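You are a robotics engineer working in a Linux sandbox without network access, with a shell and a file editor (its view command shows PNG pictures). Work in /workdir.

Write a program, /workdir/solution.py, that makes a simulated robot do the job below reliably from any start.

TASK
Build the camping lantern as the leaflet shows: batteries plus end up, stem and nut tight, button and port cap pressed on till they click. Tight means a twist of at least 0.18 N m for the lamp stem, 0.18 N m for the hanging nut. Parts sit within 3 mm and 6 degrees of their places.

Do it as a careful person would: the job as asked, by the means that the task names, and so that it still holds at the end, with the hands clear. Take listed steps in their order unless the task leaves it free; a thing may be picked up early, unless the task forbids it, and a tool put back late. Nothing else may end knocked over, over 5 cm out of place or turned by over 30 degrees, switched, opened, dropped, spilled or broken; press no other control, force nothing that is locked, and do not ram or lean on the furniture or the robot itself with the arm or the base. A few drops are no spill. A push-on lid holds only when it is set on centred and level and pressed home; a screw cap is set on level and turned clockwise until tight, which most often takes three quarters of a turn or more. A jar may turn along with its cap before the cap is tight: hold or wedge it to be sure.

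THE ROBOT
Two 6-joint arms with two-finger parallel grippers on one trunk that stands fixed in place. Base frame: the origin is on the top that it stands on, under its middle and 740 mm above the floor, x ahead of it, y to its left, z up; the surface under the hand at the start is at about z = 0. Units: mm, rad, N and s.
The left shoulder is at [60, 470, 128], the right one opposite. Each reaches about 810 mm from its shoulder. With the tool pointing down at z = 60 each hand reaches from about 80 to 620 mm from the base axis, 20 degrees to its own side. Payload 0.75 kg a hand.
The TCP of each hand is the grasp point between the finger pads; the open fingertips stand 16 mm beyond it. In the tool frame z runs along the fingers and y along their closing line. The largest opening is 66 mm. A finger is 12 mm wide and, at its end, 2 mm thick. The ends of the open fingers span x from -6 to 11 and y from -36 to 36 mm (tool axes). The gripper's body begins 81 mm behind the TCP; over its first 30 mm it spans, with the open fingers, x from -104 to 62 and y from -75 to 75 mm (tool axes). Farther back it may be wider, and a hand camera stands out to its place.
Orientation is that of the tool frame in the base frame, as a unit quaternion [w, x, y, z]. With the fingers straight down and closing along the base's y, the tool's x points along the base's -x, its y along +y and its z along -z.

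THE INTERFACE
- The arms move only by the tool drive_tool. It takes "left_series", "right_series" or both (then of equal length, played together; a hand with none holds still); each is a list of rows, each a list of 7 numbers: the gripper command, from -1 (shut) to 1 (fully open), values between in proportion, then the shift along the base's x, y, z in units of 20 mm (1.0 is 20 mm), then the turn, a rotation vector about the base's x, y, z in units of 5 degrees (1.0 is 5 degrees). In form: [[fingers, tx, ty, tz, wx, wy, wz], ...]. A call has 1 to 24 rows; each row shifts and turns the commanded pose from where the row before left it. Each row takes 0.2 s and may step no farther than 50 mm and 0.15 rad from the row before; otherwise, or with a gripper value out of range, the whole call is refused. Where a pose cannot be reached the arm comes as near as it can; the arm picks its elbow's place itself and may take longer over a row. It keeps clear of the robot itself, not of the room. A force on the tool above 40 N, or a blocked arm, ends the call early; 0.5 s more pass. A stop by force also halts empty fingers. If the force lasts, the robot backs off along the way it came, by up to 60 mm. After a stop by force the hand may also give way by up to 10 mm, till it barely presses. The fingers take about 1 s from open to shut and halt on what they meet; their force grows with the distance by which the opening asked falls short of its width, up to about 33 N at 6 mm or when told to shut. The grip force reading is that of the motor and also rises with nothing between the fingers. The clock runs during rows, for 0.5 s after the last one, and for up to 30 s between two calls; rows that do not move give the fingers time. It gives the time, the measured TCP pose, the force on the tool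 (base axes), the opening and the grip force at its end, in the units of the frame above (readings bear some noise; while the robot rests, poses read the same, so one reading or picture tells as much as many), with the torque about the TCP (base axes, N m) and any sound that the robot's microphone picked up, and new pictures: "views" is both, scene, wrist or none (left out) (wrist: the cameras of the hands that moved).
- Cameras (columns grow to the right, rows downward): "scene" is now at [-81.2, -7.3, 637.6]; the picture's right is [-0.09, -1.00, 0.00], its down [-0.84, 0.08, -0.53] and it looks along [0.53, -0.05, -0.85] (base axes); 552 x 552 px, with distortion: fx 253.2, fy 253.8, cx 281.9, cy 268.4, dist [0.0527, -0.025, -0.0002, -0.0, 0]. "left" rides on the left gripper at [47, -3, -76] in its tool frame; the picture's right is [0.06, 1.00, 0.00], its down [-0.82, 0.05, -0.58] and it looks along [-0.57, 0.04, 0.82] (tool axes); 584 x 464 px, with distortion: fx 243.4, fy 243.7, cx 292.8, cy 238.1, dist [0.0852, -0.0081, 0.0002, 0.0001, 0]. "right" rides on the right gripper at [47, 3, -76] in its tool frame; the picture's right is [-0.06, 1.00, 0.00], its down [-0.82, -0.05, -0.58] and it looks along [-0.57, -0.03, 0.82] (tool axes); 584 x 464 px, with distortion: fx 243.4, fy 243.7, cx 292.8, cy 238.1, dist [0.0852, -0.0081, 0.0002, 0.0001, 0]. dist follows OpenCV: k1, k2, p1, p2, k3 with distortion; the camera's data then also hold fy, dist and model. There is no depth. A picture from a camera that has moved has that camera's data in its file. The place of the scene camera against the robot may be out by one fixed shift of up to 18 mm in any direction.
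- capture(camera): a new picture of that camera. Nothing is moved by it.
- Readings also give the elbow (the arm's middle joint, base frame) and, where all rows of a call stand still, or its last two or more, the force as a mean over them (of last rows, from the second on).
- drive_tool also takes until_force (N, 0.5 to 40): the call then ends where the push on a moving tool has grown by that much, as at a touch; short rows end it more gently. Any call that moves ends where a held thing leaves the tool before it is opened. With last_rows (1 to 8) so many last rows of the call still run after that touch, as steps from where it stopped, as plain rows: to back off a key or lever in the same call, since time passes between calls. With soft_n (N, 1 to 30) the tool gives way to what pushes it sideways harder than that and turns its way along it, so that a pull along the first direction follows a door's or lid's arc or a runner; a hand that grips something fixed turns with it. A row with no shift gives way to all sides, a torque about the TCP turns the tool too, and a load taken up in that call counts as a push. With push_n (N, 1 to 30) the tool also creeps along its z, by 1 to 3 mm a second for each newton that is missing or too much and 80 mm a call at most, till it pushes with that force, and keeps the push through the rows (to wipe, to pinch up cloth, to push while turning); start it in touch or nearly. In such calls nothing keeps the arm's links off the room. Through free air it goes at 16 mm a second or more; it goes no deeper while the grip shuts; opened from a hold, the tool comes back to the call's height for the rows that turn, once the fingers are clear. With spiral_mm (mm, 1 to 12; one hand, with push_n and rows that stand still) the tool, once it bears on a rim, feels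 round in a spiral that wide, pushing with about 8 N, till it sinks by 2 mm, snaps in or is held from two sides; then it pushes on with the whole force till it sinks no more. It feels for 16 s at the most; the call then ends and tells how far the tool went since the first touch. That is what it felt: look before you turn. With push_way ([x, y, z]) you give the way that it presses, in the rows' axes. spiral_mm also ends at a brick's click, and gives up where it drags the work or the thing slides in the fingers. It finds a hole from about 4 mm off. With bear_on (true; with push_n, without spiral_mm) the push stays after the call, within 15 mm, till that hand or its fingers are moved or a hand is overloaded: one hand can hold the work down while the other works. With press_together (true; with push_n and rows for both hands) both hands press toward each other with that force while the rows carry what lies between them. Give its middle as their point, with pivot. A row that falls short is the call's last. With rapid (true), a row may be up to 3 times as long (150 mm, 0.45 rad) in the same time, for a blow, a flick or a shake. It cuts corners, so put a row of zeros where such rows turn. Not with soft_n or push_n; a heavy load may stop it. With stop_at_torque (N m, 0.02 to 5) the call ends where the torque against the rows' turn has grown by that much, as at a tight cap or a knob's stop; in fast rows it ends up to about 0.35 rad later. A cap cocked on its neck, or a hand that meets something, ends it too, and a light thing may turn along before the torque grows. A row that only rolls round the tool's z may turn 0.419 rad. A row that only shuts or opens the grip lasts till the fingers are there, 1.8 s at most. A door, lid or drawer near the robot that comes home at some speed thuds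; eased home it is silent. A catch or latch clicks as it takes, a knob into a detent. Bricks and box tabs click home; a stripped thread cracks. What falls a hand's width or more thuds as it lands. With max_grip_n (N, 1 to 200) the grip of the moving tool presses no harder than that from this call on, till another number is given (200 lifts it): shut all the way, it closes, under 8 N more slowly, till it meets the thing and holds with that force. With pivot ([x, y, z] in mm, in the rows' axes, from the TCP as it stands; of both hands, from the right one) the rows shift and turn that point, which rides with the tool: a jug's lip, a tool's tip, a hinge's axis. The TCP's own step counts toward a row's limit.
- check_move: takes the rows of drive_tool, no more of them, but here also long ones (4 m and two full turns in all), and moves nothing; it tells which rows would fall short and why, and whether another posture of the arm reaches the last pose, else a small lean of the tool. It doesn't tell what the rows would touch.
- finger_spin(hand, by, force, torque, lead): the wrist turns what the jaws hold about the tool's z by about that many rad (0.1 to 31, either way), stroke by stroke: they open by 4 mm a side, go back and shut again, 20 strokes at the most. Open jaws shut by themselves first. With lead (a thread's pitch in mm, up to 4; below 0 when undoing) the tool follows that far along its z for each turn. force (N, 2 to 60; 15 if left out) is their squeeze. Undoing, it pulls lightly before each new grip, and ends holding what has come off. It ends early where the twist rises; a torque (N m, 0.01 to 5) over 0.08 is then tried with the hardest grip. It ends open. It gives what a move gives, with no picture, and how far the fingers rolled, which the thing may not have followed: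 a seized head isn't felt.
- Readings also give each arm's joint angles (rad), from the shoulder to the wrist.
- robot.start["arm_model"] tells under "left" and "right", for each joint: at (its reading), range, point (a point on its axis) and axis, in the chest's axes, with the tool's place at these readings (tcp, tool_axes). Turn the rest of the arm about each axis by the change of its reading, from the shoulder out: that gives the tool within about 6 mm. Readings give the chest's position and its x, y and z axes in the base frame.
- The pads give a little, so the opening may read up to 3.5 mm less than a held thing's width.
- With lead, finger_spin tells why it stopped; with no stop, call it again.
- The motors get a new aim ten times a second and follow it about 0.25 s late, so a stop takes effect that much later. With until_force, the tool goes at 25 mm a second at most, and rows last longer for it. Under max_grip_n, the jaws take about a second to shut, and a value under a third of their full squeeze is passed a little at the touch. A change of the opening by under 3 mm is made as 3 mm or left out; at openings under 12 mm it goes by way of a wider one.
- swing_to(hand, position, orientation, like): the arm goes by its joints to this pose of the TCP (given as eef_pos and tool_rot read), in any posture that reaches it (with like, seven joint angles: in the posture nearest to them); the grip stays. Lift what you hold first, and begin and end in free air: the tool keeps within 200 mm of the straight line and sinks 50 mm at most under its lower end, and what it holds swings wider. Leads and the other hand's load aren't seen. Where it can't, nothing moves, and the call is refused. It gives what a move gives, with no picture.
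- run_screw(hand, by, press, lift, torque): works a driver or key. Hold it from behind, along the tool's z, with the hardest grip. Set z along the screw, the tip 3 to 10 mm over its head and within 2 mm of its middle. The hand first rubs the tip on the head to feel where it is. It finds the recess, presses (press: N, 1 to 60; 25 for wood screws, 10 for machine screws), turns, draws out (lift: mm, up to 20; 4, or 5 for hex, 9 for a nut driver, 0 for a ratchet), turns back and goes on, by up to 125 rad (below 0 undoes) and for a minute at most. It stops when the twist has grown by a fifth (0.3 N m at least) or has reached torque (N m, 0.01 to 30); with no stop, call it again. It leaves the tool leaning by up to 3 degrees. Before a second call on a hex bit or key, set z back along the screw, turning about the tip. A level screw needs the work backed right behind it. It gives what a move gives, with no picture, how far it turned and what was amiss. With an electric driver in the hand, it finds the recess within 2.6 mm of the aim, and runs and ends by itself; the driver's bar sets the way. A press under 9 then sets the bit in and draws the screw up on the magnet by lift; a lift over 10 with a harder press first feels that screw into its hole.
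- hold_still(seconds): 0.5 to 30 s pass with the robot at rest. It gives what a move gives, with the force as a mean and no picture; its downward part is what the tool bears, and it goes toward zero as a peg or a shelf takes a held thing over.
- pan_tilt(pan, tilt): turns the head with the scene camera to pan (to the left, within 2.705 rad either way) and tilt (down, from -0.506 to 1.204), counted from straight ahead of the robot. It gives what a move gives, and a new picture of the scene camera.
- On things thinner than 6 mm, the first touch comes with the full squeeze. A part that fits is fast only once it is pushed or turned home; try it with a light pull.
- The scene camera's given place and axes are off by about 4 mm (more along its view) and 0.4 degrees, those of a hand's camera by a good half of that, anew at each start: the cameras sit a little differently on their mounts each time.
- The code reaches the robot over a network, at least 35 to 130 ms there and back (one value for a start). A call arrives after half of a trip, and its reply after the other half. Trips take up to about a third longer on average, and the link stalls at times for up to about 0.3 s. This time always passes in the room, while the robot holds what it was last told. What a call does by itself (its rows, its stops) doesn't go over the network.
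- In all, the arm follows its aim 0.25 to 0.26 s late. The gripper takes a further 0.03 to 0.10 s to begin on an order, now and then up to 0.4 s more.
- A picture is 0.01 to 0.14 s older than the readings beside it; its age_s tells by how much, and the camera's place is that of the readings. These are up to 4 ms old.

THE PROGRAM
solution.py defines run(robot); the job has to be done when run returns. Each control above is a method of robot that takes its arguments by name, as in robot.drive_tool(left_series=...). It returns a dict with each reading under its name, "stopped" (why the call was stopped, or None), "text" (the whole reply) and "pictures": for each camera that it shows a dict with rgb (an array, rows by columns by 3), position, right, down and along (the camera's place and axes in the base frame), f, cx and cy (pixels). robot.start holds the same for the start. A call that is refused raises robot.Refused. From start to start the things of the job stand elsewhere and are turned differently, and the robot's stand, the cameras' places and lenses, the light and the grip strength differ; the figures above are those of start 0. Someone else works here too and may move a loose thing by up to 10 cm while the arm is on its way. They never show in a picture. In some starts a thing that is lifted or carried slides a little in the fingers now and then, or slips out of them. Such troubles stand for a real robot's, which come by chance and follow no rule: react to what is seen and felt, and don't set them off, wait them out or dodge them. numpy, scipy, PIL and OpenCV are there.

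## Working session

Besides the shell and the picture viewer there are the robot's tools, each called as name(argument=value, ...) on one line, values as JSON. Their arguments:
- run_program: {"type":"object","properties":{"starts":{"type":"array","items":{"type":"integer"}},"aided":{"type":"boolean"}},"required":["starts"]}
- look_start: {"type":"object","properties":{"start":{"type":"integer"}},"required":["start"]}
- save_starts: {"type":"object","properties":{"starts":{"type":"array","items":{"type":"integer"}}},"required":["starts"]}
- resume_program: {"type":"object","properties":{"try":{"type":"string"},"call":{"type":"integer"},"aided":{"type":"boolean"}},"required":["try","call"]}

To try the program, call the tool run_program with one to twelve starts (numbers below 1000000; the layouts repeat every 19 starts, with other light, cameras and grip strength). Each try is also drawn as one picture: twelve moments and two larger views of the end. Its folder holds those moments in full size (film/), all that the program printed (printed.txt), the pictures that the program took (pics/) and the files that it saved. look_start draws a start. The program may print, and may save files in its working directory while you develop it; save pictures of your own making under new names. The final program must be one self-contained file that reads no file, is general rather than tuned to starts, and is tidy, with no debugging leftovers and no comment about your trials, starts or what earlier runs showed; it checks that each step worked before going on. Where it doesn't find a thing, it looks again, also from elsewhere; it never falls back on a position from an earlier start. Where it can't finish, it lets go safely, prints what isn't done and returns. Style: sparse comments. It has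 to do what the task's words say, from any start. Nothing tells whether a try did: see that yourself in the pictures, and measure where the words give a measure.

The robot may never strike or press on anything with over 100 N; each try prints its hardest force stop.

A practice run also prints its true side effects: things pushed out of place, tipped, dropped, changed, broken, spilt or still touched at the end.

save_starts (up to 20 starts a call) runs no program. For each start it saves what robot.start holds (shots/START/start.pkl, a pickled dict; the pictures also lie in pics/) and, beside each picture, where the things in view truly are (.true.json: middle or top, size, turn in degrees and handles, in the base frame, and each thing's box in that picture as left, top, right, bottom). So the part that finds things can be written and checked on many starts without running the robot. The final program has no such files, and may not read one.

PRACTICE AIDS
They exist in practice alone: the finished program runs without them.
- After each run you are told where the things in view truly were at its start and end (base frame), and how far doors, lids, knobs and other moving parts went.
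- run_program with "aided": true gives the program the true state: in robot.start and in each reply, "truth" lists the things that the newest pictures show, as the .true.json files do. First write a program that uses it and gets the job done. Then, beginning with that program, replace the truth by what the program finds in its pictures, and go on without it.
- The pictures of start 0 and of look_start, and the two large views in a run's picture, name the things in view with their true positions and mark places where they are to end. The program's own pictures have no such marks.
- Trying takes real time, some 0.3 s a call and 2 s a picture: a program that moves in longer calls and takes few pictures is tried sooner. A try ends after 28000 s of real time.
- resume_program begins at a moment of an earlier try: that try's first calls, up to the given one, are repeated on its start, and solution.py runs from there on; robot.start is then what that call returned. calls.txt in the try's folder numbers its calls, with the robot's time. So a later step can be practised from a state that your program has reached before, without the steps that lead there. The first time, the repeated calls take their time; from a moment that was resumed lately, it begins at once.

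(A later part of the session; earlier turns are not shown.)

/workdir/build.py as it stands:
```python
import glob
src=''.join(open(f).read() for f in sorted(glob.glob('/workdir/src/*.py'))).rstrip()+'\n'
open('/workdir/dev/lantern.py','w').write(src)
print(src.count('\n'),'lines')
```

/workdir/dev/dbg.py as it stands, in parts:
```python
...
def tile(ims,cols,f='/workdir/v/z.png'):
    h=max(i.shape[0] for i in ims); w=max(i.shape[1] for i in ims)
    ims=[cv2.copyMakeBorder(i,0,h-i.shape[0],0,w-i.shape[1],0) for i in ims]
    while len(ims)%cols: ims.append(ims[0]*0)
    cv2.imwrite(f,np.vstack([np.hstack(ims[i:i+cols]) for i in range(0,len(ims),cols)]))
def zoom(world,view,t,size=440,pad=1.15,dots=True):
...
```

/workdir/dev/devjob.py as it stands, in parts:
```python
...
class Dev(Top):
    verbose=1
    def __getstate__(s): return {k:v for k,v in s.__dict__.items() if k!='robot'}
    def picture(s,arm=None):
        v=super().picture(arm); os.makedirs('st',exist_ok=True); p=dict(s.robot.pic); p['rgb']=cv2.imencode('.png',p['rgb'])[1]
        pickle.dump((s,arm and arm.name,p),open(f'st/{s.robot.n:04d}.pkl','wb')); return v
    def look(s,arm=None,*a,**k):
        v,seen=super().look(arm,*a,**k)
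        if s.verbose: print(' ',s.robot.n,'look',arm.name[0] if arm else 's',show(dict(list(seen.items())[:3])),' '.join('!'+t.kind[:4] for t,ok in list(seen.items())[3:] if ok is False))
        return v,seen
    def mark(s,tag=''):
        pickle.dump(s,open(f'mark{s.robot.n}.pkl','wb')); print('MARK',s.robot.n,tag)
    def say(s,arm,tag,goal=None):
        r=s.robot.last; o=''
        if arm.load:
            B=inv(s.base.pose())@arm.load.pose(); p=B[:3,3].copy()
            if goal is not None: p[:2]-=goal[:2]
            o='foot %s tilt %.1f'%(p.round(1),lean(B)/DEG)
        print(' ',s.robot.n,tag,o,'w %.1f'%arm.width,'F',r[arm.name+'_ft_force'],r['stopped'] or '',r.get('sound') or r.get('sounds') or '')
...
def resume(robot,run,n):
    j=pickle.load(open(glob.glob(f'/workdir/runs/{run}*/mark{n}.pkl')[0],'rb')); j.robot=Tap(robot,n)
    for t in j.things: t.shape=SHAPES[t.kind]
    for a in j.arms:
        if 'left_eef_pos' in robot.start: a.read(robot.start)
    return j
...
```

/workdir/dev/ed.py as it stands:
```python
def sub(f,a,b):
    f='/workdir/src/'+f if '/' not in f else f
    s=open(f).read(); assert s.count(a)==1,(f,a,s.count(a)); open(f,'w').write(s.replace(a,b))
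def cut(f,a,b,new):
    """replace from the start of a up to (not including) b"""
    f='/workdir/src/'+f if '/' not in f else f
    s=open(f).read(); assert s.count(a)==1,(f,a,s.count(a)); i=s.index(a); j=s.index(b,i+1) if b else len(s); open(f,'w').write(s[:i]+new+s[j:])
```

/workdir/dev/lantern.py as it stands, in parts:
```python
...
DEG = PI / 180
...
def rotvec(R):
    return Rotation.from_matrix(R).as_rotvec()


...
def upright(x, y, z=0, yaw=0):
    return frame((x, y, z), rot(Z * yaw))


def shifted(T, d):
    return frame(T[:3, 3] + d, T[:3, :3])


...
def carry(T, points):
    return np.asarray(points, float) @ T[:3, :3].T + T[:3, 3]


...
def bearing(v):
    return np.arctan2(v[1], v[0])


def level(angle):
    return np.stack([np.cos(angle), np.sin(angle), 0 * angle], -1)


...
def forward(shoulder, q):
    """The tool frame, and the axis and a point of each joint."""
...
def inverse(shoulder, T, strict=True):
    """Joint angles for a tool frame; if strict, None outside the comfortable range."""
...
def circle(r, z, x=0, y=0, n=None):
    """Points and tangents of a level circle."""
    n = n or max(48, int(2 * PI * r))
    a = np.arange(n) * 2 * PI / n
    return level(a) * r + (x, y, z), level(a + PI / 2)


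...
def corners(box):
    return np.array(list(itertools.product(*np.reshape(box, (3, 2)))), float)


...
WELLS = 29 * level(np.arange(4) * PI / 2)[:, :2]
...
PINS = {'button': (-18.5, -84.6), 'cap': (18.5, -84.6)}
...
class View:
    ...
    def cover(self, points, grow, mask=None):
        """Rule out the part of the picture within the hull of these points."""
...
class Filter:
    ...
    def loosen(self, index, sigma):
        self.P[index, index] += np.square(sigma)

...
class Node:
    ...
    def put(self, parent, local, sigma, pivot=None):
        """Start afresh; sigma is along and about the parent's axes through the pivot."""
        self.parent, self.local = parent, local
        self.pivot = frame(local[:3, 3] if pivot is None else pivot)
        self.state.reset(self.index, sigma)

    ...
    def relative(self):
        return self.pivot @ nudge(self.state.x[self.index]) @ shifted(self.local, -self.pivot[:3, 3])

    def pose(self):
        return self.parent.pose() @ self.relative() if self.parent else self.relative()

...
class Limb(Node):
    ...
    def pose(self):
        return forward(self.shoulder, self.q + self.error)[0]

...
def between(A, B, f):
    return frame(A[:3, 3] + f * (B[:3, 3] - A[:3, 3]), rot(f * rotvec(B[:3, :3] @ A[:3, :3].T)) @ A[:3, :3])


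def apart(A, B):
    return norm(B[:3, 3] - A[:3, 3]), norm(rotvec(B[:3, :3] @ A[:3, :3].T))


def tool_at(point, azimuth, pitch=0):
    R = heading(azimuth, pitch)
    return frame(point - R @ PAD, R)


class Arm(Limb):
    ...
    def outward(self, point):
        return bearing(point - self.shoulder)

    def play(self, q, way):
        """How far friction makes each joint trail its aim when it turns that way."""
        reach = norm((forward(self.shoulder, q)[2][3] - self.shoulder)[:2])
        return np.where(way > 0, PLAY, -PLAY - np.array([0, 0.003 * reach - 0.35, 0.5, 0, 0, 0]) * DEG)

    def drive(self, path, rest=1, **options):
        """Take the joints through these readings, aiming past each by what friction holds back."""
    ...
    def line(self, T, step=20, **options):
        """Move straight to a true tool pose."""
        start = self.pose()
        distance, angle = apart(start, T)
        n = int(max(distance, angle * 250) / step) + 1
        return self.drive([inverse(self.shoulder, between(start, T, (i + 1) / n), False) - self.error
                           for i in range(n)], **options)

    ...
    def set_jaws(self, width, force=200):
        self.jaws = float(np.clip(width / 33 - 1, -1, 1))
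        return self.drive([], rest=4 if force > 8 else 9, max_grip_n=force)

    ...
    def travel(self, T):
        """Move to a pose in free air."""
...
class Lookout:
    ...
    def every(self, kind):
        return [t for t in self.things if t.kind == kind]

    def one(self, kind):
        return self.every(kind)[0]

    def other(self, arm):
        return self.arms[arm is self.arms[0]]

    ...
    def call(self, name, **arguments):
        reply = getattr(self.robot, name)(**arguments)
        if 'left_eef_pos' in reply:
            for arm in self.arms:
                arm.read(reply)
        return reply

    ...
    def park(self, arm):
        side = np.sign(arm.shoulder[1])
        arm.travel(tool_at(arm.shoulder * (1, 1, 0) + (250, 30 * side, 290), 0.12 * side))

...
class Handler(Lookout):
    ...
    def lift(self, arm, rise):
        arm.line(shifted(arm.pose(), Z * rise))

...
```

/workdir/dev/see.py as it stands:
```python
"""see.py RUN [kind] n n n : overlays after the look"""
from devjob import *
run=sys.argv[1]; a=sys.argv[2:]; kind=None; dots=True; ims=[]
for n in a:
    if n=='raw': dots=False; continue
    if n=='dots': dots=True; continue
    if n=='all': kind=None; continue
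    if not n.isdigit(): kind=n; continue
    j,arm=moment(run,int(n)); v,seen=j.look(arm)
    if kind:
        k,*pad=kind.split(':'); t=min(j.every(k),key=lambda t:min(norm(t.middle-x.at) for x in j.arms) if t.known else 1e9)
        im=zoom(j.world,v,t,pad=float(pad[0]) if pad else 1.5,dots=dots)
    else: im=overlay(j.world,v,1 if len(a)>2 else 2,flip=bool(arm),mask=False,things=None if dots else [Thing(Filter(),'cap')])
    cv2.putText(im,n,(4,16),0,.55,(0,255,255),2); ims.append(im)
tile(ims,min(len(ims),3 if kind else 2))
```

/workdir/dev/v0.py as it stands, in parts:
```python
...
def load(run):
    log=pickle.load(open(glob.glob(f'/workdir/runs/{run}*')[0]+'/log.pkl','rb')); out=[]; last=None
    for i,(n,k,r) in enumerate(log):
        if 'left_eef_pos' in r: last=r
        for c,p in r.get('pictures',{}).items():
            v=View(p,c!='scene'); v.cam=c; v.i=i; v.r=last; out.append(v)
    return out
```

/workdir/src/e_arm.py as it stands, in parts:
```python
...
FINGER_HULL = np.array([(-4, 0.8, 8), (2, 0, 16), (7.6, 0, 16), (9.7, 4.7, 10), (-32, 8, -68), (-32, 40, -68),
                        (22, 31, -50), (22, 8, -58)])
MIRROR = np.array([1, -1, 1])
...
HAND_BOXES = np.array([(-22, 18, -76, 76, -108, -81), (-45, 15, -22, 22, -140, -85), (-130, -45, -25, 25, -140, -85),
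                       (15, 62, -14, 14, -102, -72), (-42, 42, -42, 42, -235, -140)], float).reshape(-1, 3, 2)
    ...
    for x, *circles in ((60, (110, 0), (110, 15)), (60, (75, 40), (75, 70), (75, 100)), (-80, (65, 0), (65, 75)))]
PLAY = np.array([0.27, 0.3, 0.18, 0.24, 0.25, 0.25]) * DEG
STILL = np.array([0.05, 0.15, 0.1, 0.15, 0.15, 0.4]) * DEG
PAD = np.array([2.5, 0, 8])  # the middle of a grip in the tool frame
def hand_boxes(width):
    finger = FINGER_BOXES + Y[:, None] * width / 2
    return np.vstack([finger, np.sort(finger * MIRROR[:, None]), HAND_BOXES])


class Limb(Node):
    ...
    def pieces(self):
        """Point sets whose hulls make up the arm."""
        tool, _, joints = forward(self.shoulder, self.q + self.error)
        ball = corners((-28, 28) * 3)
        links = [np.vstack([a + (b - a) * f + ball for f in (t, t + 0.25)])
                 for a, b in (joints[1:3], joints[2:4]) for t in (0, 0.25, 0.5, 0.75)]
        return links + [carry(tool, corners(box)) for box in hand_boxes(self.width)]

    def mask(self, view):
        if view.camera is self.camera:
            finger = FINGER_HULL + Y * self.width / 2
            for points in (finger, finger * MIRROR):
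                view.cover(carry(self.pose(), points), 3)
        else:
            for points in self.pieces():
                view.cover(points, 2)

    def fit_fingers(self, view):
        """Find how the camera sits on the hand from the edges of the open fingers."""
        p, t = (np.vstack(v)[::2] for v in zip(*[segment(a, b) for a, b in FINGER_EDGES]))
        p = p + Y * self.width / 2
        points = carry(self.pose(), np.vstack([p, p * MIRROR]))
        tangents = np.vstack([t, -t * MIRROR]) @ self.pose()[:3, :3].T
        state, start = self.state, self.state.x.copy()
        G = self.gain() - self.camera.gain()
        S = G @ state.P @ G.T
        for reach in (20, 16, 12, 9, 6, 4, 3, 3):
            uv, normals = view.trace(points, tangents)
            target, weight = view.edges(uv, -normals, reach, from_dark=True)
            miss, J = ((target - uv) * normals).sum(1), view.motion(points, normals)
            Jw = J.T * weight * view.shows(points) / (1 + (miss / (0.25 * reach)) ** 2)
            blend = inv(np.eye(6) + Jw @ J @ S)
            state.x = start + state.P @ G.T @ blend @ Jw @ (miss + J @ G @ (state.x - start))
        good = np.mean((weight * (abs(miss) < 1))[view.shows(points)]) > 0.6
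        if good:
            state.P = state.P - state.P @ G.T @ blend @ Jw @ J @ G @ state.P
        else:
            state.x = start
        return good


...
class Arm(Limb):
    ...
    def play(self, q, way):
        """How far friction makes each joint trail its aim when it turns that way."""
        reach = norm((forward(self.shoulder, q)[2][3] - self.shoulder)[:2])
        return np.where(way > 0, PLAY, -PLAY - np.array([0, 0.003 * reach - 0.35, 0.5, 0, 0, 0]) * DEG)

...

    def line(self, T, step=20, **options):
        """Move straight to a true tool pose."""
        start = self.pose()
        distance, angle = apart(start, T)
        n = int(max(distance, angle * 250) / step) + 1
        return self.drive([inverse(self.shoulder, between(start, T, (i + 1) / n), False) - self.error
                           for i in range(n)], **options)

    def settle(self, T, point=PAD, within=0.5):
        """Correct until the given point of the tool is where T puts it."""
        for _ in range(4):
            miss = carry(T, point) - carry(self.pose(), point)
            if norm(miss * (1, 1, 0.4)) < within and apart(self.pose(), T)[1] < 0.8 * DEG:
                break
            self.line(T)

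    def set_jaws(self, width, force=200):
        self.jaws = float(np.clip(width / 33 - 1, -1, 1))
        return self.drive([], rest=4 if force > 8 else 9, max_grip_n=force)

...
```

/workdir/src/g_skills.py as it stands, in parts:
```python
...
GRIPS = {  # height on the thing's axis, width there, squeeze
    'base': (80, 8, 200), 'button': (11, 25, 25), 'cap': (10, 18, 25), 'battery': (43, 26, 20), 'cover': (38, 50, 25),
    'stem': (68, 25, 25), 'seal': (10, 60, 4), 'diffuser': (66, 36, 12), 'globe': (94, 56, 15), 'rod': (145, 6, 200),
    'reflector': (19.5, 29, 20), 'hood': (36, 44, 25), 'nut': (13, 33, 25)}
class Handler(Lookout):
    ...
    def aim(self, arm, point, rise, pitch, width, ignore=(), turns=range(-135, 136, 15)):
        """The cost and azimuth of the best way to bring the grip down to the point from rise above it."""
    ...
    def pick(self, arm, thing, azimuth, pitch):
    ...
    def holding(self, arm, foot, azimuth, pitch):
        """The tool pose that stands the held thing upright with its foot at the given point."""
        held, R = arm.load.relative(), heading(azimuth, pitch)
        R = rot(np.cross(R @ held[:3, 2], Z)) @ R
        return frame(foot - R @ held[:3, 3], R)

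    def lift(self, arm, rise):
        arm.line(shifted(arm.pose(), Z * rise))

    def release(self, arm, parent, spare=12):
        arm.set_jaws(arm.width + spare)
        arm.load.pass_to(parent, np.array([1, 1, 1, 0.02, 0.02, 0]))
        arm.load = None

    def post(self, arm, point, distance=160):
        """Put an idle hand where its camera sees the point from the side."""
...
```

View /workdir/v/z.png

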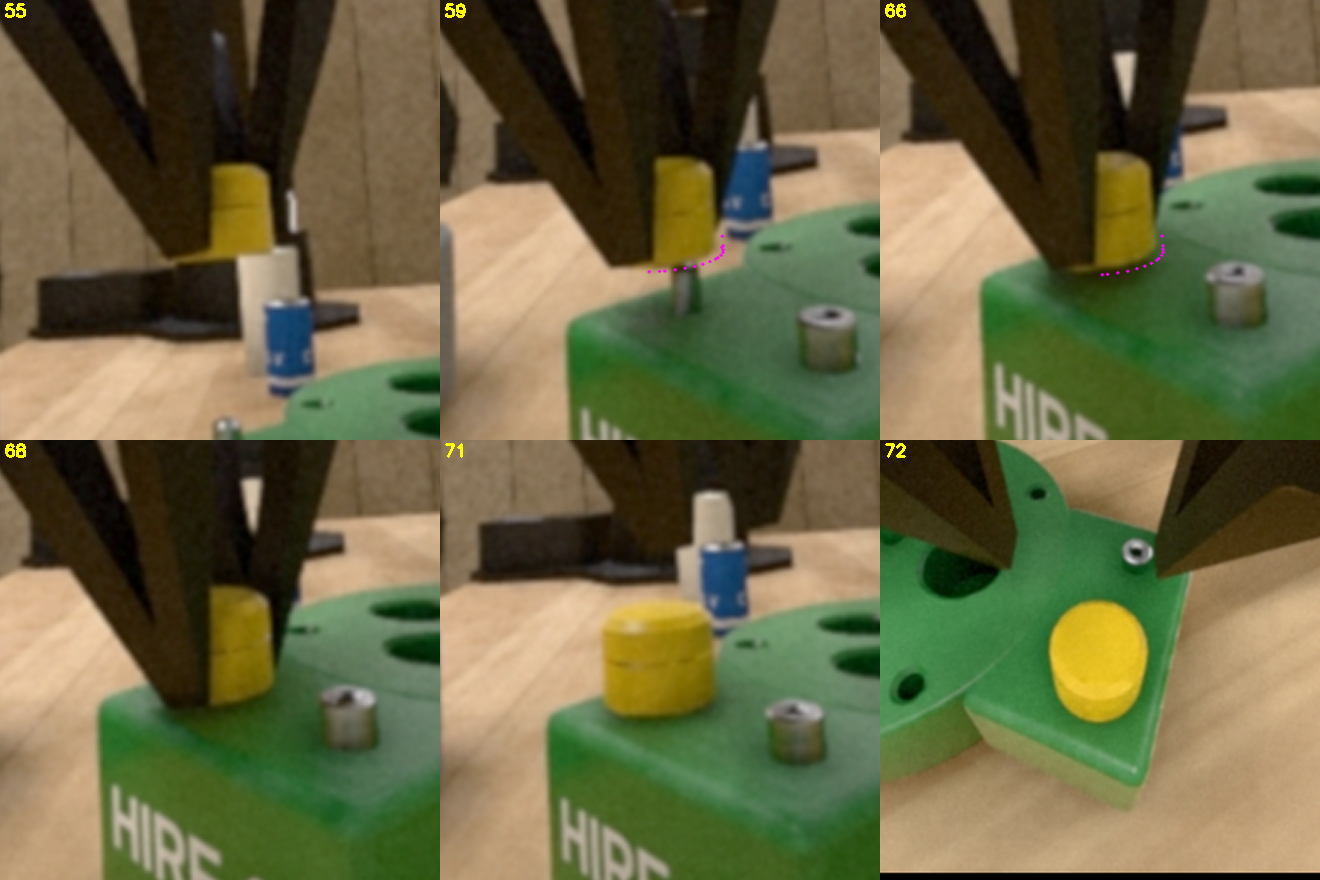

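```bash
cd /workdir; cat > solution.py <<'E'
import sys; sys.path.insert(0,'/workdir/dev')
from devjob import *
def run(robot):
    j=resume(robot,'012',72); a,b=j.arms; t=j.one('button'); g=np.array(PINS['button'])
    az=bearing(-a.pose()[:3,0])
    a.set_jaws(0)
    def at(z): return tool_at(carry(j.base.pose(),(*g,z+8)),az,5*DEG)
    a.line(at(70)); a.line(at(66)); j.look(b,j.base)
    r=a.drive([],rest=10,push_n=28,push_way=[0,0,-1]); j.say(a,'push'); print(r['text'][-300:]); j.look(b,j.base)
    j.lift(a,60); j.look(b,j.base); j.park(b); j.mark()
    rg=np.random.default_rng(0); rec=[]
    a.travel(tool_at(np.array([200,0,170.]),-1.2))
    c=a.q.copy()
    for n in (1,5):
        for i in range(90):
            c2=a.q+rg.uniform(-1,1,6)*np.array([.8,1.6,1.2,.8,.8,.8])*DEG if i else c
            A,B=forward(a.shoulder,c)[0],forward(a.shoulder,c2)[0]; q=a.q
            step=np.r_[(B-A)[:3,3]/20,rotvec(B[:3,:3]@A[:3,:3].T)/(5*DEG)]/n
            j.call('drive_tool',left_series=[[a.jaws,*step.tolist()]]*n+[[a.jaws]+[0]*6]); c=c2
            rec.append((n,c-q,a.q-q))
    pickle.dump(rec,open('rec.pkl','wb'))
E
```

```text
(no output)
```

resume_program(try="012_start1", call=72)

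```text
start 1: the program ran to its end; ended at 401 s after 191 calls; force stops 0; side effects: none; picture: runs/013_start1/film.png
truly, at the start (base frame, mm): lantern base middle [188.0, -11.0, 50.0], turned -43.0 degrees; large battery middle [328.0, -215.0, 25.0], turned -156.0 degrees; guard rod middle [320.0, 348.0, 88.0], turned -80.0 degrees; large battery middle [122.0, 197.0, 25.0], turned 13.0 degrees; guard rod middle [362.0, 356.0, 88.0], turned -80.0 degrees; large battery middle [290.0, 272.0, 25.0], turned -177.0 degrees; guard rod middle [405.0, 364.0, 88.0], turned -80.0 degrees; large battery middle [348.0, 287.0, 25.0], turned -30.0 degrees; guard rod middle [447.0, 372.0, 88.0], turned -80.0 degrees; battery cover middle [393.0, 185.0, 23.0], turned -19.0 degrees; diffuser tube middle [106.0, 257.0, 37.0], turned 58.0 degrees; globe seal middle [443.0, -160.0, 4.0], turned 2.0 degrees; lantern globe middle [572.0, -185.0, 50.0], turned -9.0 degrees; reflector disc middle [372.0, -8.0, 12.0], turned -151.0 degrees; lantern hood middle [597.0, -352.0, 20.0], turned 158.0 degrees; lamp stem middle [502.0, 382.0, 76.0], turned -80.0 degrees
truly, at the end (base frame, mm): lantern base middle [187.0, -13.0, 50.0], turned -42.0 degrees; large battery middle [328.0, -215.0, 25.0], turned -156.0 degrees; guard rod middle [320.0, 348.0, 88.0], turned -80.0 degrees; large battery middle [122.0, 197.0, 25.0], turned 13.0 degrees; guard rod middle [362.0, 356.0, 88.0], turned -80.0 degrees; large battery middle [290.0, 272.0, 25.0], turned -177.0 degrees; guard rod middle [405.0, 364.0, 88.0], turned -80.0 degrees; large battery middle [348.0, 287.0, 25.0], turned -30.0 degrees; guard rod middle [447.0, 372.0, 88.0], turned -80.0 degrees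; battery cover middle [393.0, 185.0, 23.0], turned -19.0 degrees; diffuser tube middle [106.0, 257.0, 37.0], turned 58.0 degrees; globe seal middle [443.0, -160.0, 4.0], turned 2.0 degrees; lantern globe middle [572.0, -185.0, 50.0], turned -9.0 degrees; reflector disc middle [372.0, -8.0, 12.0], turned -151.0 degrees; lantern hood middle [597.0, -352.0, 20.0], turned 158.0 degrees; lamp stem middle [502.0, 382.0, 76.0], turned -80.0 degrees
  76 look r base:0.63,1 
    77 drive_tool {'heard': 'snap'}
  77 push  w 0.0 F [-1.0, 3.3, 33.5]  
023, -0.066, 0.0, 2.55, 1.944, 0.648, -2.351]
right_elbow: [81.0, -436.2, 431.0]
left joints allow a turn about the tool's z of: [4.014, -1.92]
chest position: [-0.0, -0.1, 128.1]
chest axes: [[1.0, 0.0, 0.0001], [0.0, 1.0, -0.0001], [-0.0001, 0.0001, 1.0]]
head pan, tilt: [0.002, 1.082]
heard: snap
  78 look r base:0.64,0 !butt
  80 look r base:0.64,0 !butt
MARK 82
```

```bash
cd /workdir/dev; cat >> dbg.py <<'E'
def scatter(sets,lim,size=400):
    im=np.full((size,size,3),255,np.uint8); cols=[(200,0,0),(0,0,220),(0,150,0)]
    for g in np.arange(-4,4.1,.25):
        u=int(size/2+g/lim*size/2); c=(0,0,0) if g==0 else (190,)*3 if g%1==0 else (232,)*3; cv2.line(im,(u,0),(u,size),c); cv2.line(im,(0,u),(size,u),c)
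    cv2.line(im,(0,size),(size,0),(150,)*3)
    for (x,y),c in zip(sets,cols):
        for a,b in zip(x,y): cv2.circle(im,(int(size/2+a/lim*size/2),int(size/2-b/lim*size/2)),2,c,-1)
    return im
E
python see.py 013 raw button:3 76 78 80; cat > /tmp/p.py <<'E'
import sys; sys.path.insert(0,'/workdir/dev')
from dbg import *
rec=pickle.load(open('/workdir/runs/013_start1/rec.pkl','rb'))
n=np.array([r[0] for r in rec]); C=np.array([r[1] for r in rec])/DEG; D=np.array([r[2] for r in rec])/DEG
z=cv2.imread('/workdir/v/z.png')
tile([cv2.resize(z[:,440*i:440*i+440],(400,400)) for i in range(3)]+[scatter([(C[n==k,i],D[n==k,i]) for k in (1,5)],[1,2,1.5,1,1,1][i]) for i in range(6)],3)
E
python /tmp/p.py
```

```text
(no output)
```

View /workdir/v/z.png

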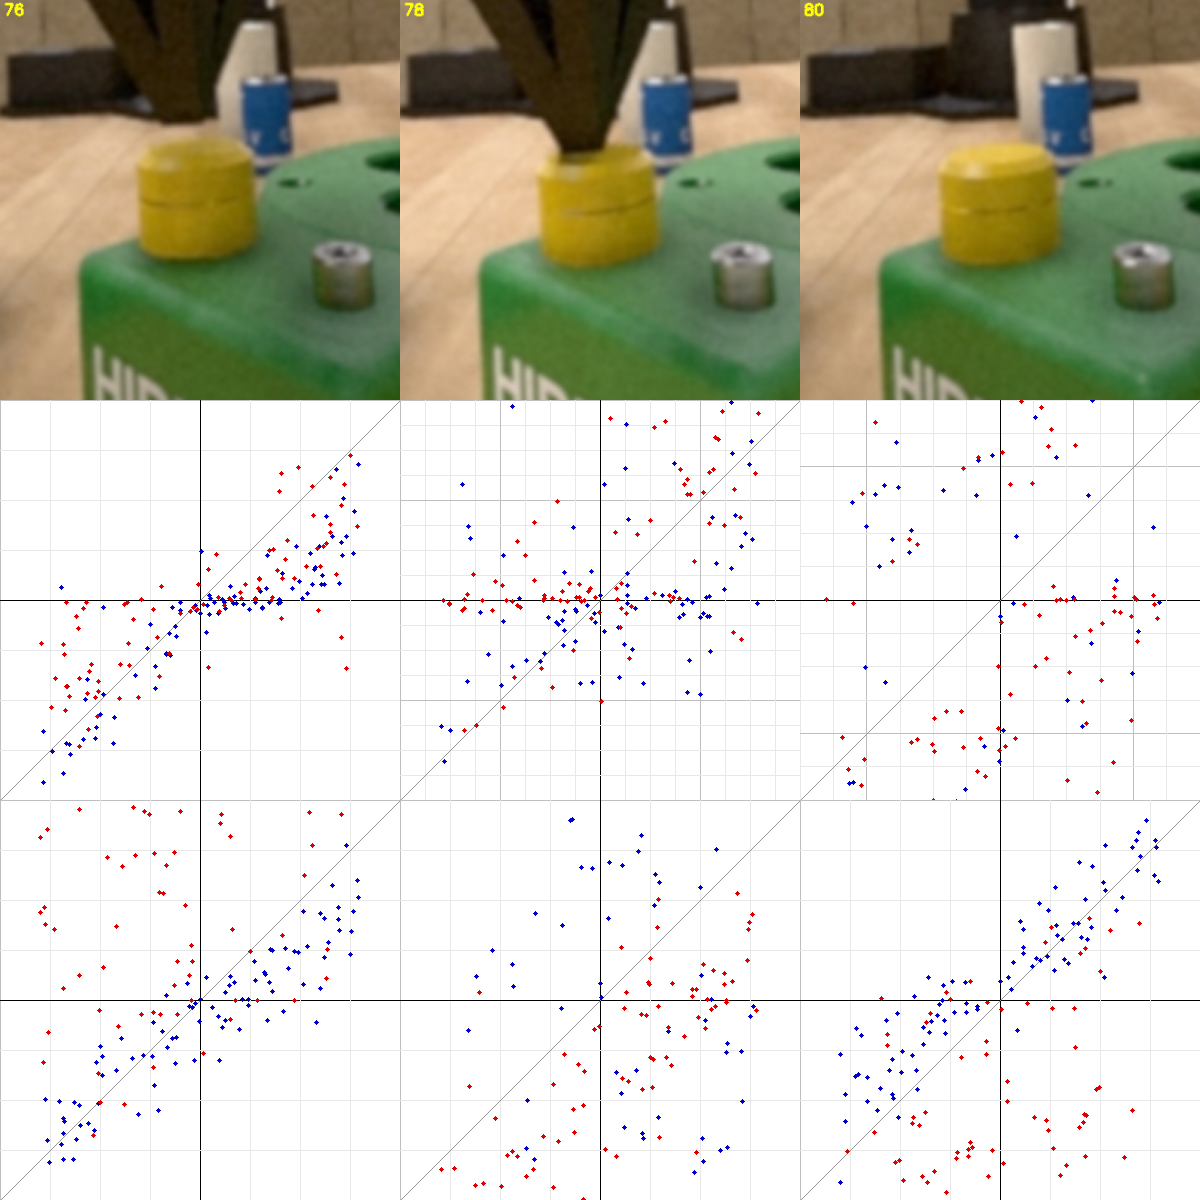

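```bash
cd /workdir; cat > solution.py <<'E'
import sys; sys.path.insert(0,'/workdir/dev')
from devjob import *
def run(robot):
    j=resume(robot,'013',82); a,b=j.arms
    rg=np.random.default_rng(0); play=a.play
    for st,sr,gain,n in [(0,.4,1,1),(.4,.6,1,1),(.65,.8,1,1),(1,1,1,1),(.4,.6,1,4),(.65,.8,1,4),(.4,.6,.6,1),(.65,.8,.6,1)]:
        a.play=lambda q,w:play(q,w)*np.array([st,sr,sr,st,sr,st]); E=[]
        for k in range(6):
            T=tool_at(np.array([200,0,190.])+rg.uniform(-20,20,3),-1.2+rg.uniform(-.5,.5)); a.line(shifted(T,Z*25)); e=[]
            for i in range(8):
                G=T if i==0 else shifted(between(a.pose(),shifted(T,Z*1.5),gain),-Z*1.5)
                a.line(G,step=max(apart(a.pose(),G)[0]/n*1.01,.01) if n>1 else 20)
                d=carry(a.pose(),PAD)-carry(T,PAD); o=a.outward(T[:3,3]); e.append([d@level(o),d@level(o+PI/2),d[2]]); T=shifted(T,-Z*1.5)
            E.append(e)
        E=np.sqrt((np.array(E)**2).mean(0)).T
        print(st,sr,gain,n,' | '.join('%.1f %.1f %.1f %.2f'%(*e[:3],np.sqrt((e[3:]**2).mean())) for e in E))
E
```

```text
(no output)
```

resume_program(try="013_start1", call=82)

```text
start 1: the program ran to its end; ended at 687 s after 432 calls; force stops 0; side effects: none; picture: runs/014_start1/film.png
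truly, at the start (base frame, mm): lantern base middle [188.0, -11.0, 50.0], turned -43.0 degrees; large battery middle [328.0, -215.0, 25.0], turned -156.0 degrees; guard rod middle [320.0, 348.0, 88.0], turned -80.0 degrees; large battery middle [122.0, 197.0, 25.0], turned 13.0 degrees; guard rod middle [362.0, 356.0, 88.0], turned -80.0 degrees; large battery middle [290.0, 272.0, 25.0], turned -177.0 degrees; guard rod middle [405.0, 364.0, 88.0], turned -80.0 degrees; large battery middle [348.0, 287.0, 25.0], turned -30.0 degrees; guard rod middle [447.0, 372.0, 88.0], turned -80.0 degrees; battery cover middle [393.0, 185.0, 23.0], turned -19.0 degrees; diffuser tube middle [106.0, 257.0, 37.0], turned 58.0 degrees; globe seal middle [443.0, -160.0, 4.0], turned 2.0 degrees; lantern globe middle [572.0, -185.0, 50.0], turned -9.0 degrees; reflector disc middle [372.0, -8.0, 12.0], turned -151.0 degrees; lantern hood middle [597.0, -352.0, 20.0], turned 158.0 degrees; lamp stem middle [502.0, 382.0, 76.0], turned -80.0 degrees
truly, at the end (base frame, mm): lantern base middle [187.0, -11.0, 50.0], turned -43.0 degrees; large battery middle [328.0, -215.0, 25.0], turned -156.0 degrees; guard rod middle [320.0, 348.0, 88.0], turned -80.0 degrees; large battery middle [122.0, 197.0, 25.0], turned 13.0 degrees; large battery middle [290.0, 272.0, 25.0], turned -177.0 degrees; guard rod middle [405.0, 364.0, 88.0], turned -80.0 degrees; large battery middle [348.0, 287.0, 25.0], turned -30.0 degrees; guard rod middle [447.0, 372.0, 88.0], turned -80.0 degrees; battery cover middle [393.0, 185.0, 23.0], turned -19.0 degrees; diffuser tube middle [106.0, 257.0, 37.0], turned 58.0 degrees; globe seal middle [443.0, -160.0, 4.0], turned 2.0 degrees; lantern globe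 middle [572.0, -185.0, 50.0], turned -9.0 degrees; reflector disc middle [372.0, -8.0, 12.0], turned -151.0 degrees; lantern hood middle [597.0, -352.0, 20.0], turned 158.0 degrees; lamp stem middle [502.0, 382.0, 76.0], turned -80.0 degrees; hanging nut middle [274.0, -286.0, 17.0], turned 120.0 degrees
0 0.4 1 1 1.6 0.7 0.6 0.65 | 1.3 0.7 0.9 1.17 | 5.5 1.9 0.8 1.72
0.4 0.6 1 1 1.2 0.8 0.5 0.70 | 0.7 0.6 0.4 0.70 | 2.6 1.4 1.4 1.71
0.65 0.8 1 1 0.7 0.4 0.9 0.73 | 0.5 0.7 0.8 0.80 | 1.5 1.0 1.3 1.50
1 1 1 1 0.8 0.3 0.8 0.73 | 1.6 1.7 2.4 2.77 | 0.9 0.7 1.6 1.35
0.4 0.6 1 4 1.0 0.3 0.8 0.54 | 0.8 0.3 0.2 0.41 | 3.4 1.4 1.8 1.44
0.65 0.8 1 4 0.7 0.8 1.0 0.77 | 1.1 1.1 1.3 0.83 | 1.8 1.4 1.3 1.38
0.4 0.6 0.6 1 1.3 0.9 0.6 0.42 | 0.7 0.7 0.6 0.49 | 2.5 1.3 1.1 0.98
0.65 0.8 0.6 1 0.8 0.6 0.4 0.60 | 1.3 1.0 0.4 0.68 | 1.9 1.4 1.0 1.31
```

```bash
cd /workdir/dev; python - <<'E'
from ed import *
sub('e_arm.py','PLAY = np.array([0.27, 0.3, 0.18, 0.24, 0.25, 0.25]) * DEG','PLAY = np.array([0.11, 0.21, 0.13, 0.1, 0.17, 0.1]) * DEG')
sub('e_arm.py','np.array([0, 0.003 * reach - 0.35, 0.5, 0, 0, 0])','np.array([0, 0.002 * reach - 0.25, 0.33, 0, 0, 0])')
cut('e_arm.py','    def line(','    def set_jaws','''    def line(self, T, step=20, **options):
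        """Move straight to a true tool pose."""
        start = self.pose()
        distance, angle = apart(start, T)
        n = int(max(distance, angle * 250) / step) + 3
        return self.drive([inverse(self.shoulder, between(start, T, (i + 1) / n), False) - self.error
                           for i in range(n)], **options)

    def settle(self, T, point=PAD, within=0.6):
        """Correct until the given point of the tool is where T puts it."""
        for _ in range(6):
            miss = carry(T, point) - carry(self.pose(), point)
            if norm(miss * (1, 1, 0.6)) < within and apart(self.pose(), T)[1] < DEG:
                break
            self.line(between(self.pose(), T, 0.7))

''')
sub('e_arm.py','''        return links + [carry(tool, corners(box)) for box in hand_boxes(self.width)]
''','''        finger = FINGER_HULL + Y * self.width / 2
        return [carry(tool, p) for p in (finger, finger * MIRROR, *map(corners, HAND_BOXES))] + links
''')
cut('e_arm.py','    def mask(','    def fit_fingers','''    def mask(self, view):
        for points in self.pieces()[:2 if view.camera is self.camera else None]:
            view.cover(points, 2)

''')
sub('g_skills.py','''    def lift(self''','''    def foot(self, thing):
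        return carry(inv(self.base.pose()), thing.at)

    def lower(self, arm, place, bottom, step, azimuth, pitch):
        """Feed the held thing down over a place on the base. False if something stops it above the bottom."""
        strain = 0
        while (foot := self.foot(arm.load))[2] > bottom + 0.5:
            down = np.clip(foot[2] - bottom, 1.5, 2.5 if strain else step)
            goal = np.r_[foot[:2] + 0.65 * (place - foot[:2]), foot[2] - down]
            arm.line(self.holding(arm, carry(self.base.pose(), goal), azimuth, pitch))
            sunk = foot[2] - self.foot(arm.load)[2]
            self.say(arm, 'dn', place)
            strain = 0 if sunk > 0.4 * down else strain + down - sunk
            if strain > 7:
                self.call('drive_tool', **{arm.name + '_series': [[arm.jaws, 0, 0, strain / 20, 0, 0, 0]]})
                return False
        return True

    def lift(self''')
sub('g_skills.py',"'button': (11, 25, 25), 'cap': (10, 18, 25)","'button': (14, 25, 25), 'cap': (13, 18, 25)")
E
cat >> devjob.py <<'E'
def fetch(j,t,place,entry,pitches=(0,10,20,30,40),arms=None):
    h,w,f=GRIPS[t.kind]; best=(np.inf,)
    for a in arms or j.arms:
        for p in np.array(pitches)*DEG:
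            c1,a1=j.aim(a,carry(t.pose(),Z*h),t.shape.height-h+55,p,min(w+16,66),[t])
            if a1 is None: continue
            c2,a2=j.aim(a,carry(j.base.pose(),(*place[:2],place[2]+h)),entry-place[2]+25,p,min(w+12,66),[t])
            if c1+c2<best[0]: best=(c1+c2,a,a1,a2,p)
    _,a,a1,a2,p=best; print('FETCH',t.kind,a.name,np.array([a1-a.outward(t.at),a2-a.outward(j.base.at),p])/DEG)
    b=j.other(a)
    if norm(b.at[:2]-t.at[:2])<250: j.park(b)
    j.pick(a,t,a1,p); j.lift(a,60); j.look(a,t); print('held',t.relative()[:3,3],a.width)
    j.post(b,carry(j.base.pose(),(*place[:2],entry)),170); j.look(b,j.base)
    j.plan=(a,b,np.array(place[:2]),a2,p)
    for z in (25,8):
        (a.travel if z>10 else a.line)(j.holding(a,carry(j.base.pose(),(*place[:2],entry+z)),a2,p)); j.look(a,j.base); j.say(a,'own',j.plan[2]); j.look(b,j.base); j.say(a,'side',j.plan[2])
    return j.plan
E
sed -i "s/    verbose=1/    verbose=0/; s/        if s.verbose: print/        if s.verbose or False in seen.values(): print/" devjob.py
cd ..; python build.py; cat > solution.py <<'E'
import sys; sys.path.insert(0,'/workdir/dev')
from devjob import *
def run(robot):
    j=resume(robot,'013',82); j.one('button').put(j.base,upright(*PINS['button'],41),np.array([.5,.5,1,0,0,0]))
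    j.world.state.loosen(j.base.index,np.array([2,2,0,0,0,.02]))
    t=j.one('cap'); a,b,g,az,p=fetch(j,t,(*PINS['cap'],41),48); j.mark()
    print(j.lower(a,g,41,2,az,p)); j.look(b,j.base)
    j.release(a,j.base); j.lift(a,30); j.look(a,j.base); a.set_jaws(0)
    a.settle(tool_at(carry(j.base.pose(),(*g,62+8)),az,0)); j.look(b,j.base)
    a.drive([],rest=10,push_n=28,push_way=[0,0,-1]); j.lift(a,50); j.world.state.loosen(t.index,np.array([1,1,2,0,0,0])); j.look(b,j.base); j.look(a,j.base); print(j.foot(t)); j.mark()
    t=j.every('battery')[0]; a,b,g,az,p=fetch(j,t,(*WELLS[0],14),40); j.mark()
    print(j.lower(a,g,36,2,az,p) and j.lower(a,g,0,8,az,p)); j.look(b,j.base)
    j.release(a,j.base); j.lift(a,70); j.look(b,j.base); j.look(a,j.base); print(j.foot(t)); j.mark()
E
```

```text
1098 lines
```

resume_program(try="013_start1", call=82)

```text
start 1: the program crashed; ended at 225 s after 52 calls; force stops 0; side effects: none; picture: runs/015_start1/film.png
truly, at the start (base frame, mm): lantern base middle [188.0, -11.0, 50.0], turned -43.0 degrees; large battery middle [328.0, -215.0, 25.0], turned -156.0 degrees; guard rod middle [320.0, 348.0, 88.0], turned -80.0 degrees; large battery middle [122.0, 197.0, 25.0], turned 13.0 degrees; guard rod middle [362.0, 356.0, 88.0], turned -80.0 degrees; large battery middle [290.0, 272.0, 25.0], turned -177.0 degrees; guard rod middle [405.0, 364.0, 88.0], turned -80.0 degrees; large battery middle [348.0, 287.0, 25.0], turned -30.0 degrees; guard rod middle [447.0, 372.0, 88.0], turned -80.0 degrees; battery cover middle [393.0, 185.0, 23.0], turned -19.0 degrees; diffuser tube middle [106.0, 257.0, 37.0], turned 58.0 degrees; globe seal middle [443.0, -160.0, 4.0], turned 2.0 degrees; lantern globe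 middle [572.0, -185.0, 50.0], turned -9.0 degrees; reflector disc middle [372.0, -8.0, 12.0], turned -151.0 degrees; lantern hood middle [597.0, -352.0, 20.0], turned 158.0 degrees; lamp stem middle [502.0, 382.0, 76.0], turned -80.0 degrees
truly, at the end (base frame, mm): lantern base middle [187.0, -10.0, 50.0], turned -44.0 degrees; large battery middle [328.0, -215.0, 25.0], turned -156.0 degrees; guard rod middle [320.0, 348.0, 88.0], turned -80.0 degrees; large battery middle [122.0, 197.0, 25.0], turned 13.0 degrees; guard rod middle [362.0, 356.0, 88.0], turned -80.0 degrees; large battery middle [290.0, 272.0, 25.0], turned -177.0 degrees; guard rod middle [405.0, 364.0, 88.0], turned -80.0 degrees; large battery middle [348.0, 287.0, 25.0], turned -30.0 degrees; guard rod middle [447.0, 372.0, 88.0], turned -80.0 degrees; battery cover middle [393.0, 185.0, 23.0], turned -19.0 degrees; diffuser tube middle [106.0, 257.0, 37.0], turned 58.0 degrees; globe seal middle [443.0, -160.0, 4.0], turned 2.0 degrees; lantern globe middle [572.0, -185.0, 50.0], turned -9.0 degrees; reflector disc middle [372.0, -8.0, 12.0], turned -151.0 degrees; lantern hood middle [597.0, -352.0, 20.0], turned 158.0 degrees; lamp stem middle [502.0, 382.0, 76.0], turned -80.0 degrees
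FETCH cap left [ 0.   23.43 20.  ]
  86 look l cap:0.80,0 !glob
  97 look l cap:0.49,0 leaf:0.75,3 !nut
held [ 6.28  0.11 16.89] 13.9
  102 own foot [ 3.5 -0.6 74.3] tilt 0.7 w 13.9 F [1.8, -21.3, 0.9]  
  103 look r base:0.75,1 refl:0.71,0 !cap
  103 side foot [ 3.4 -0.6 74.4] tilt 0.7 w 13.9 F [1.8, -21.3, 0.9]  
  105 look l base:0.83,1 !refl:0.29,0 
  105 own foot [-1.   3.5 57.5] tilt 0.5 w 16.4 F [0.5, -3.4, 5.7]  
  106 look r base:0.73,0 refl:0.71,0 !cap
  106 side foot [-1.1  3.5 57.5] tilt 0.4 w 16.4 F [0.5, -3.4, 5.7]  
MARK 106 
  107 dn foot [-0.3  1.9 54.7] tilt 0.1 w 16.8 F [-0.6, -1.5, 4.2]  
  108 dn foot [ 0.5 -0.  55. ] tilt 0.4 w 16.8 F [0.2, 4.2, 3.3]  
  109 dn foot [-2.4  1.8 50.5] tilt 0.7 w 16.8 F [-1.0, 16.1, -1.4]  
  110 dn foot [ 0.2 -0.9 49.4] tilt 0.4 w 16.8 F [0.0, -3.8, 4.9]  
  111 dn foot [ 0.3 -0.9 48. ] tilt 0.2 w 16.8 F [-1.2, 5.0, 3.5]  
  112 dn foot [ 0.3 -0.8 47.9] tilt 0.1 w 16.8 F [-1.7, 13.4, 2.8]  
  113 dn foot [ 0.7 -0.2 43.8] tilt 0.1 w 16.8 F [0.1, 1.5, 2.6]  
  114 dn foot [ 0.7 -0.3 43.1] tilt 0.1 w 16.8 F [-0.9, 5.3, 4.5]  
  115 dn foot [ 1.  -0.6 43.2] tilt 0.3 w 16.8 F [0.2, -6.3, 9.6]  
  116 dn foot [ 1.7 -0.9 43.1] tilt 0.5 w 16.8 F [-0.1, -4.9, 10.4]  
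  117 dn foot [ 1.5 -0.8 43.1] tilt 0.3 w 16.8 F [1.4, -12.9, 12.1]  
False
  122 look l base:0.78,15 !refl:0.36,0 
  130 look r base:0.66,1 refl:0.68,0 !butt !cap
    131 drive_tool {'heard': 'snap'}
  133 look r base:0.69,1 refl:0.66,0 !butt
  134 look l base:0.85,8 refl:0.54,0 !batt !cap
[ 17.55 -85.1   41.34]
MARK 134 
Traceback (most recent call last):
  File "solution.py", line 11, in run
    t=j.every('battery')[0]; a,b,g,az,p=fetch(j,t,(*WELLS[0],14),40); j.mark()
                                        ~~~~~^^^^^^^^^^^^^^^^^^^^^^^
  File "/workdir/dev/devjob.py", line 63, in fetch
    _,a,a1,a2,p=best; print('FETCH',t.kind,a.name,np.array([a1-a.outward(t.at),a2-a.outward(j.base.at),p])/DEG)
    ^^^^^^^^^^^
ValueError: not enough values to unpack (expected 5, got 1)
```

```bash
cd /workdir/dev; ls ../runs/015*/st | tr '\n' ' '; python see.py 015 cap:2.5 88 97 106 118 133 134
```

```text
0084.pkl 0086.pkl 0088.pkl 0097.pkl 0100.pkl 0102.pkl 0103.pkl 0105.pkl 0106.pkl 0119.pkl 0122.pkl 0130.pkl 0133.pkl 0134.pkl Traceback (most recent call last):
  File "/workdir/dev/see.py", line 9, in <module>
    j,arm=moment(run,int(n)); v,seen=j.look(arm)
          ~~~~~~^^^^^^^^^^^^
  File "/workdir/dev/devjob.py", line 48, in moment
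    j,name,p=pickle.load(open(glob.glob(f'/workdir/runs/{run}*/st/{n:04d}.pkl')[0],'rb')); p['rgb']=cv2.imdecode(p['rgb'],1)
                              ~~~~~~~~~~~~~~~~~~~~~~~~~~~~~~~~~~~~~~~~~~~~~~~~~^^^
IndexError: list index out of range
```

View /workdir/v/z.png

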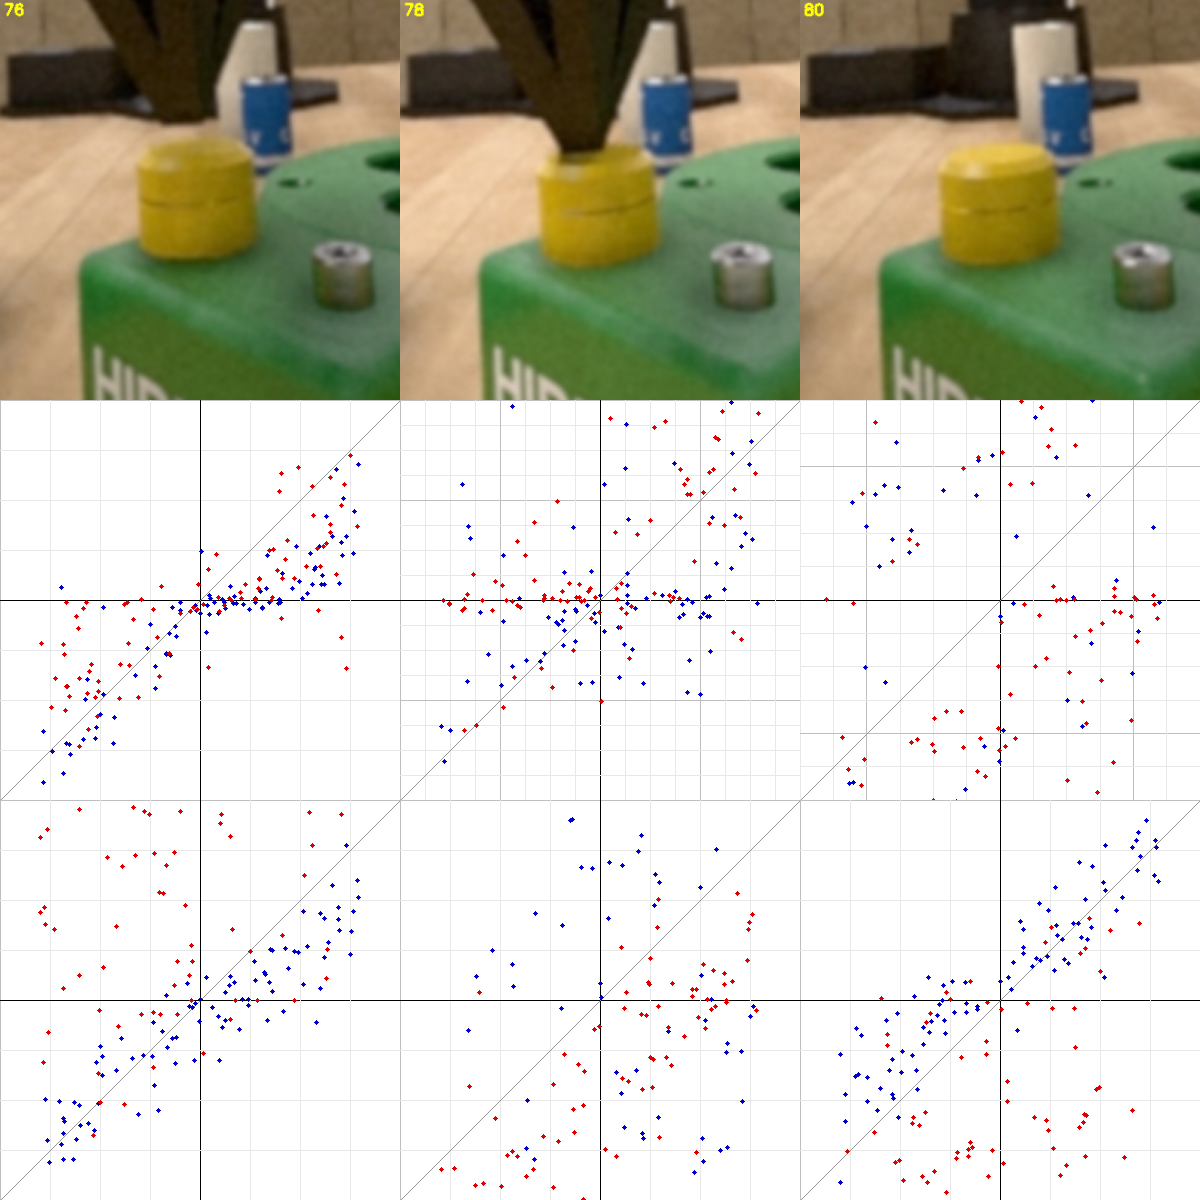

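```bash
cd /workdir/dev; python - <<'E'
from ed import *
sub('/workdir/dev/devjob.py',"""glob.glob(f'/workdir/runs/{run}*/st/{n:04d}.pkl')[0]""","""min(glob.glob(f'/workdir/runs/{run}*/st/*.pkl'),key=lambda f:abs(int(f[-8:-4])-n))""")
sub('/workdir/dev/see.py',"im=zoom(j.world,v,t,","im=zoom(j.world,v,t,size=340,")
sub('/workdir/dev/see.py',"3 if kind else 2","4 if kind else 2")
sub('/workdir/dev/see.py',"run=sys.argv[1];","cv2.imwrite('/workdir/v/z.png',np.zeros((8,8,3),np.uint8)); run=sys.argv[1];")
E
python see.py 015 cap:2.5 88 97 102 105 106 119 133 134
```

```text
(no output)
```

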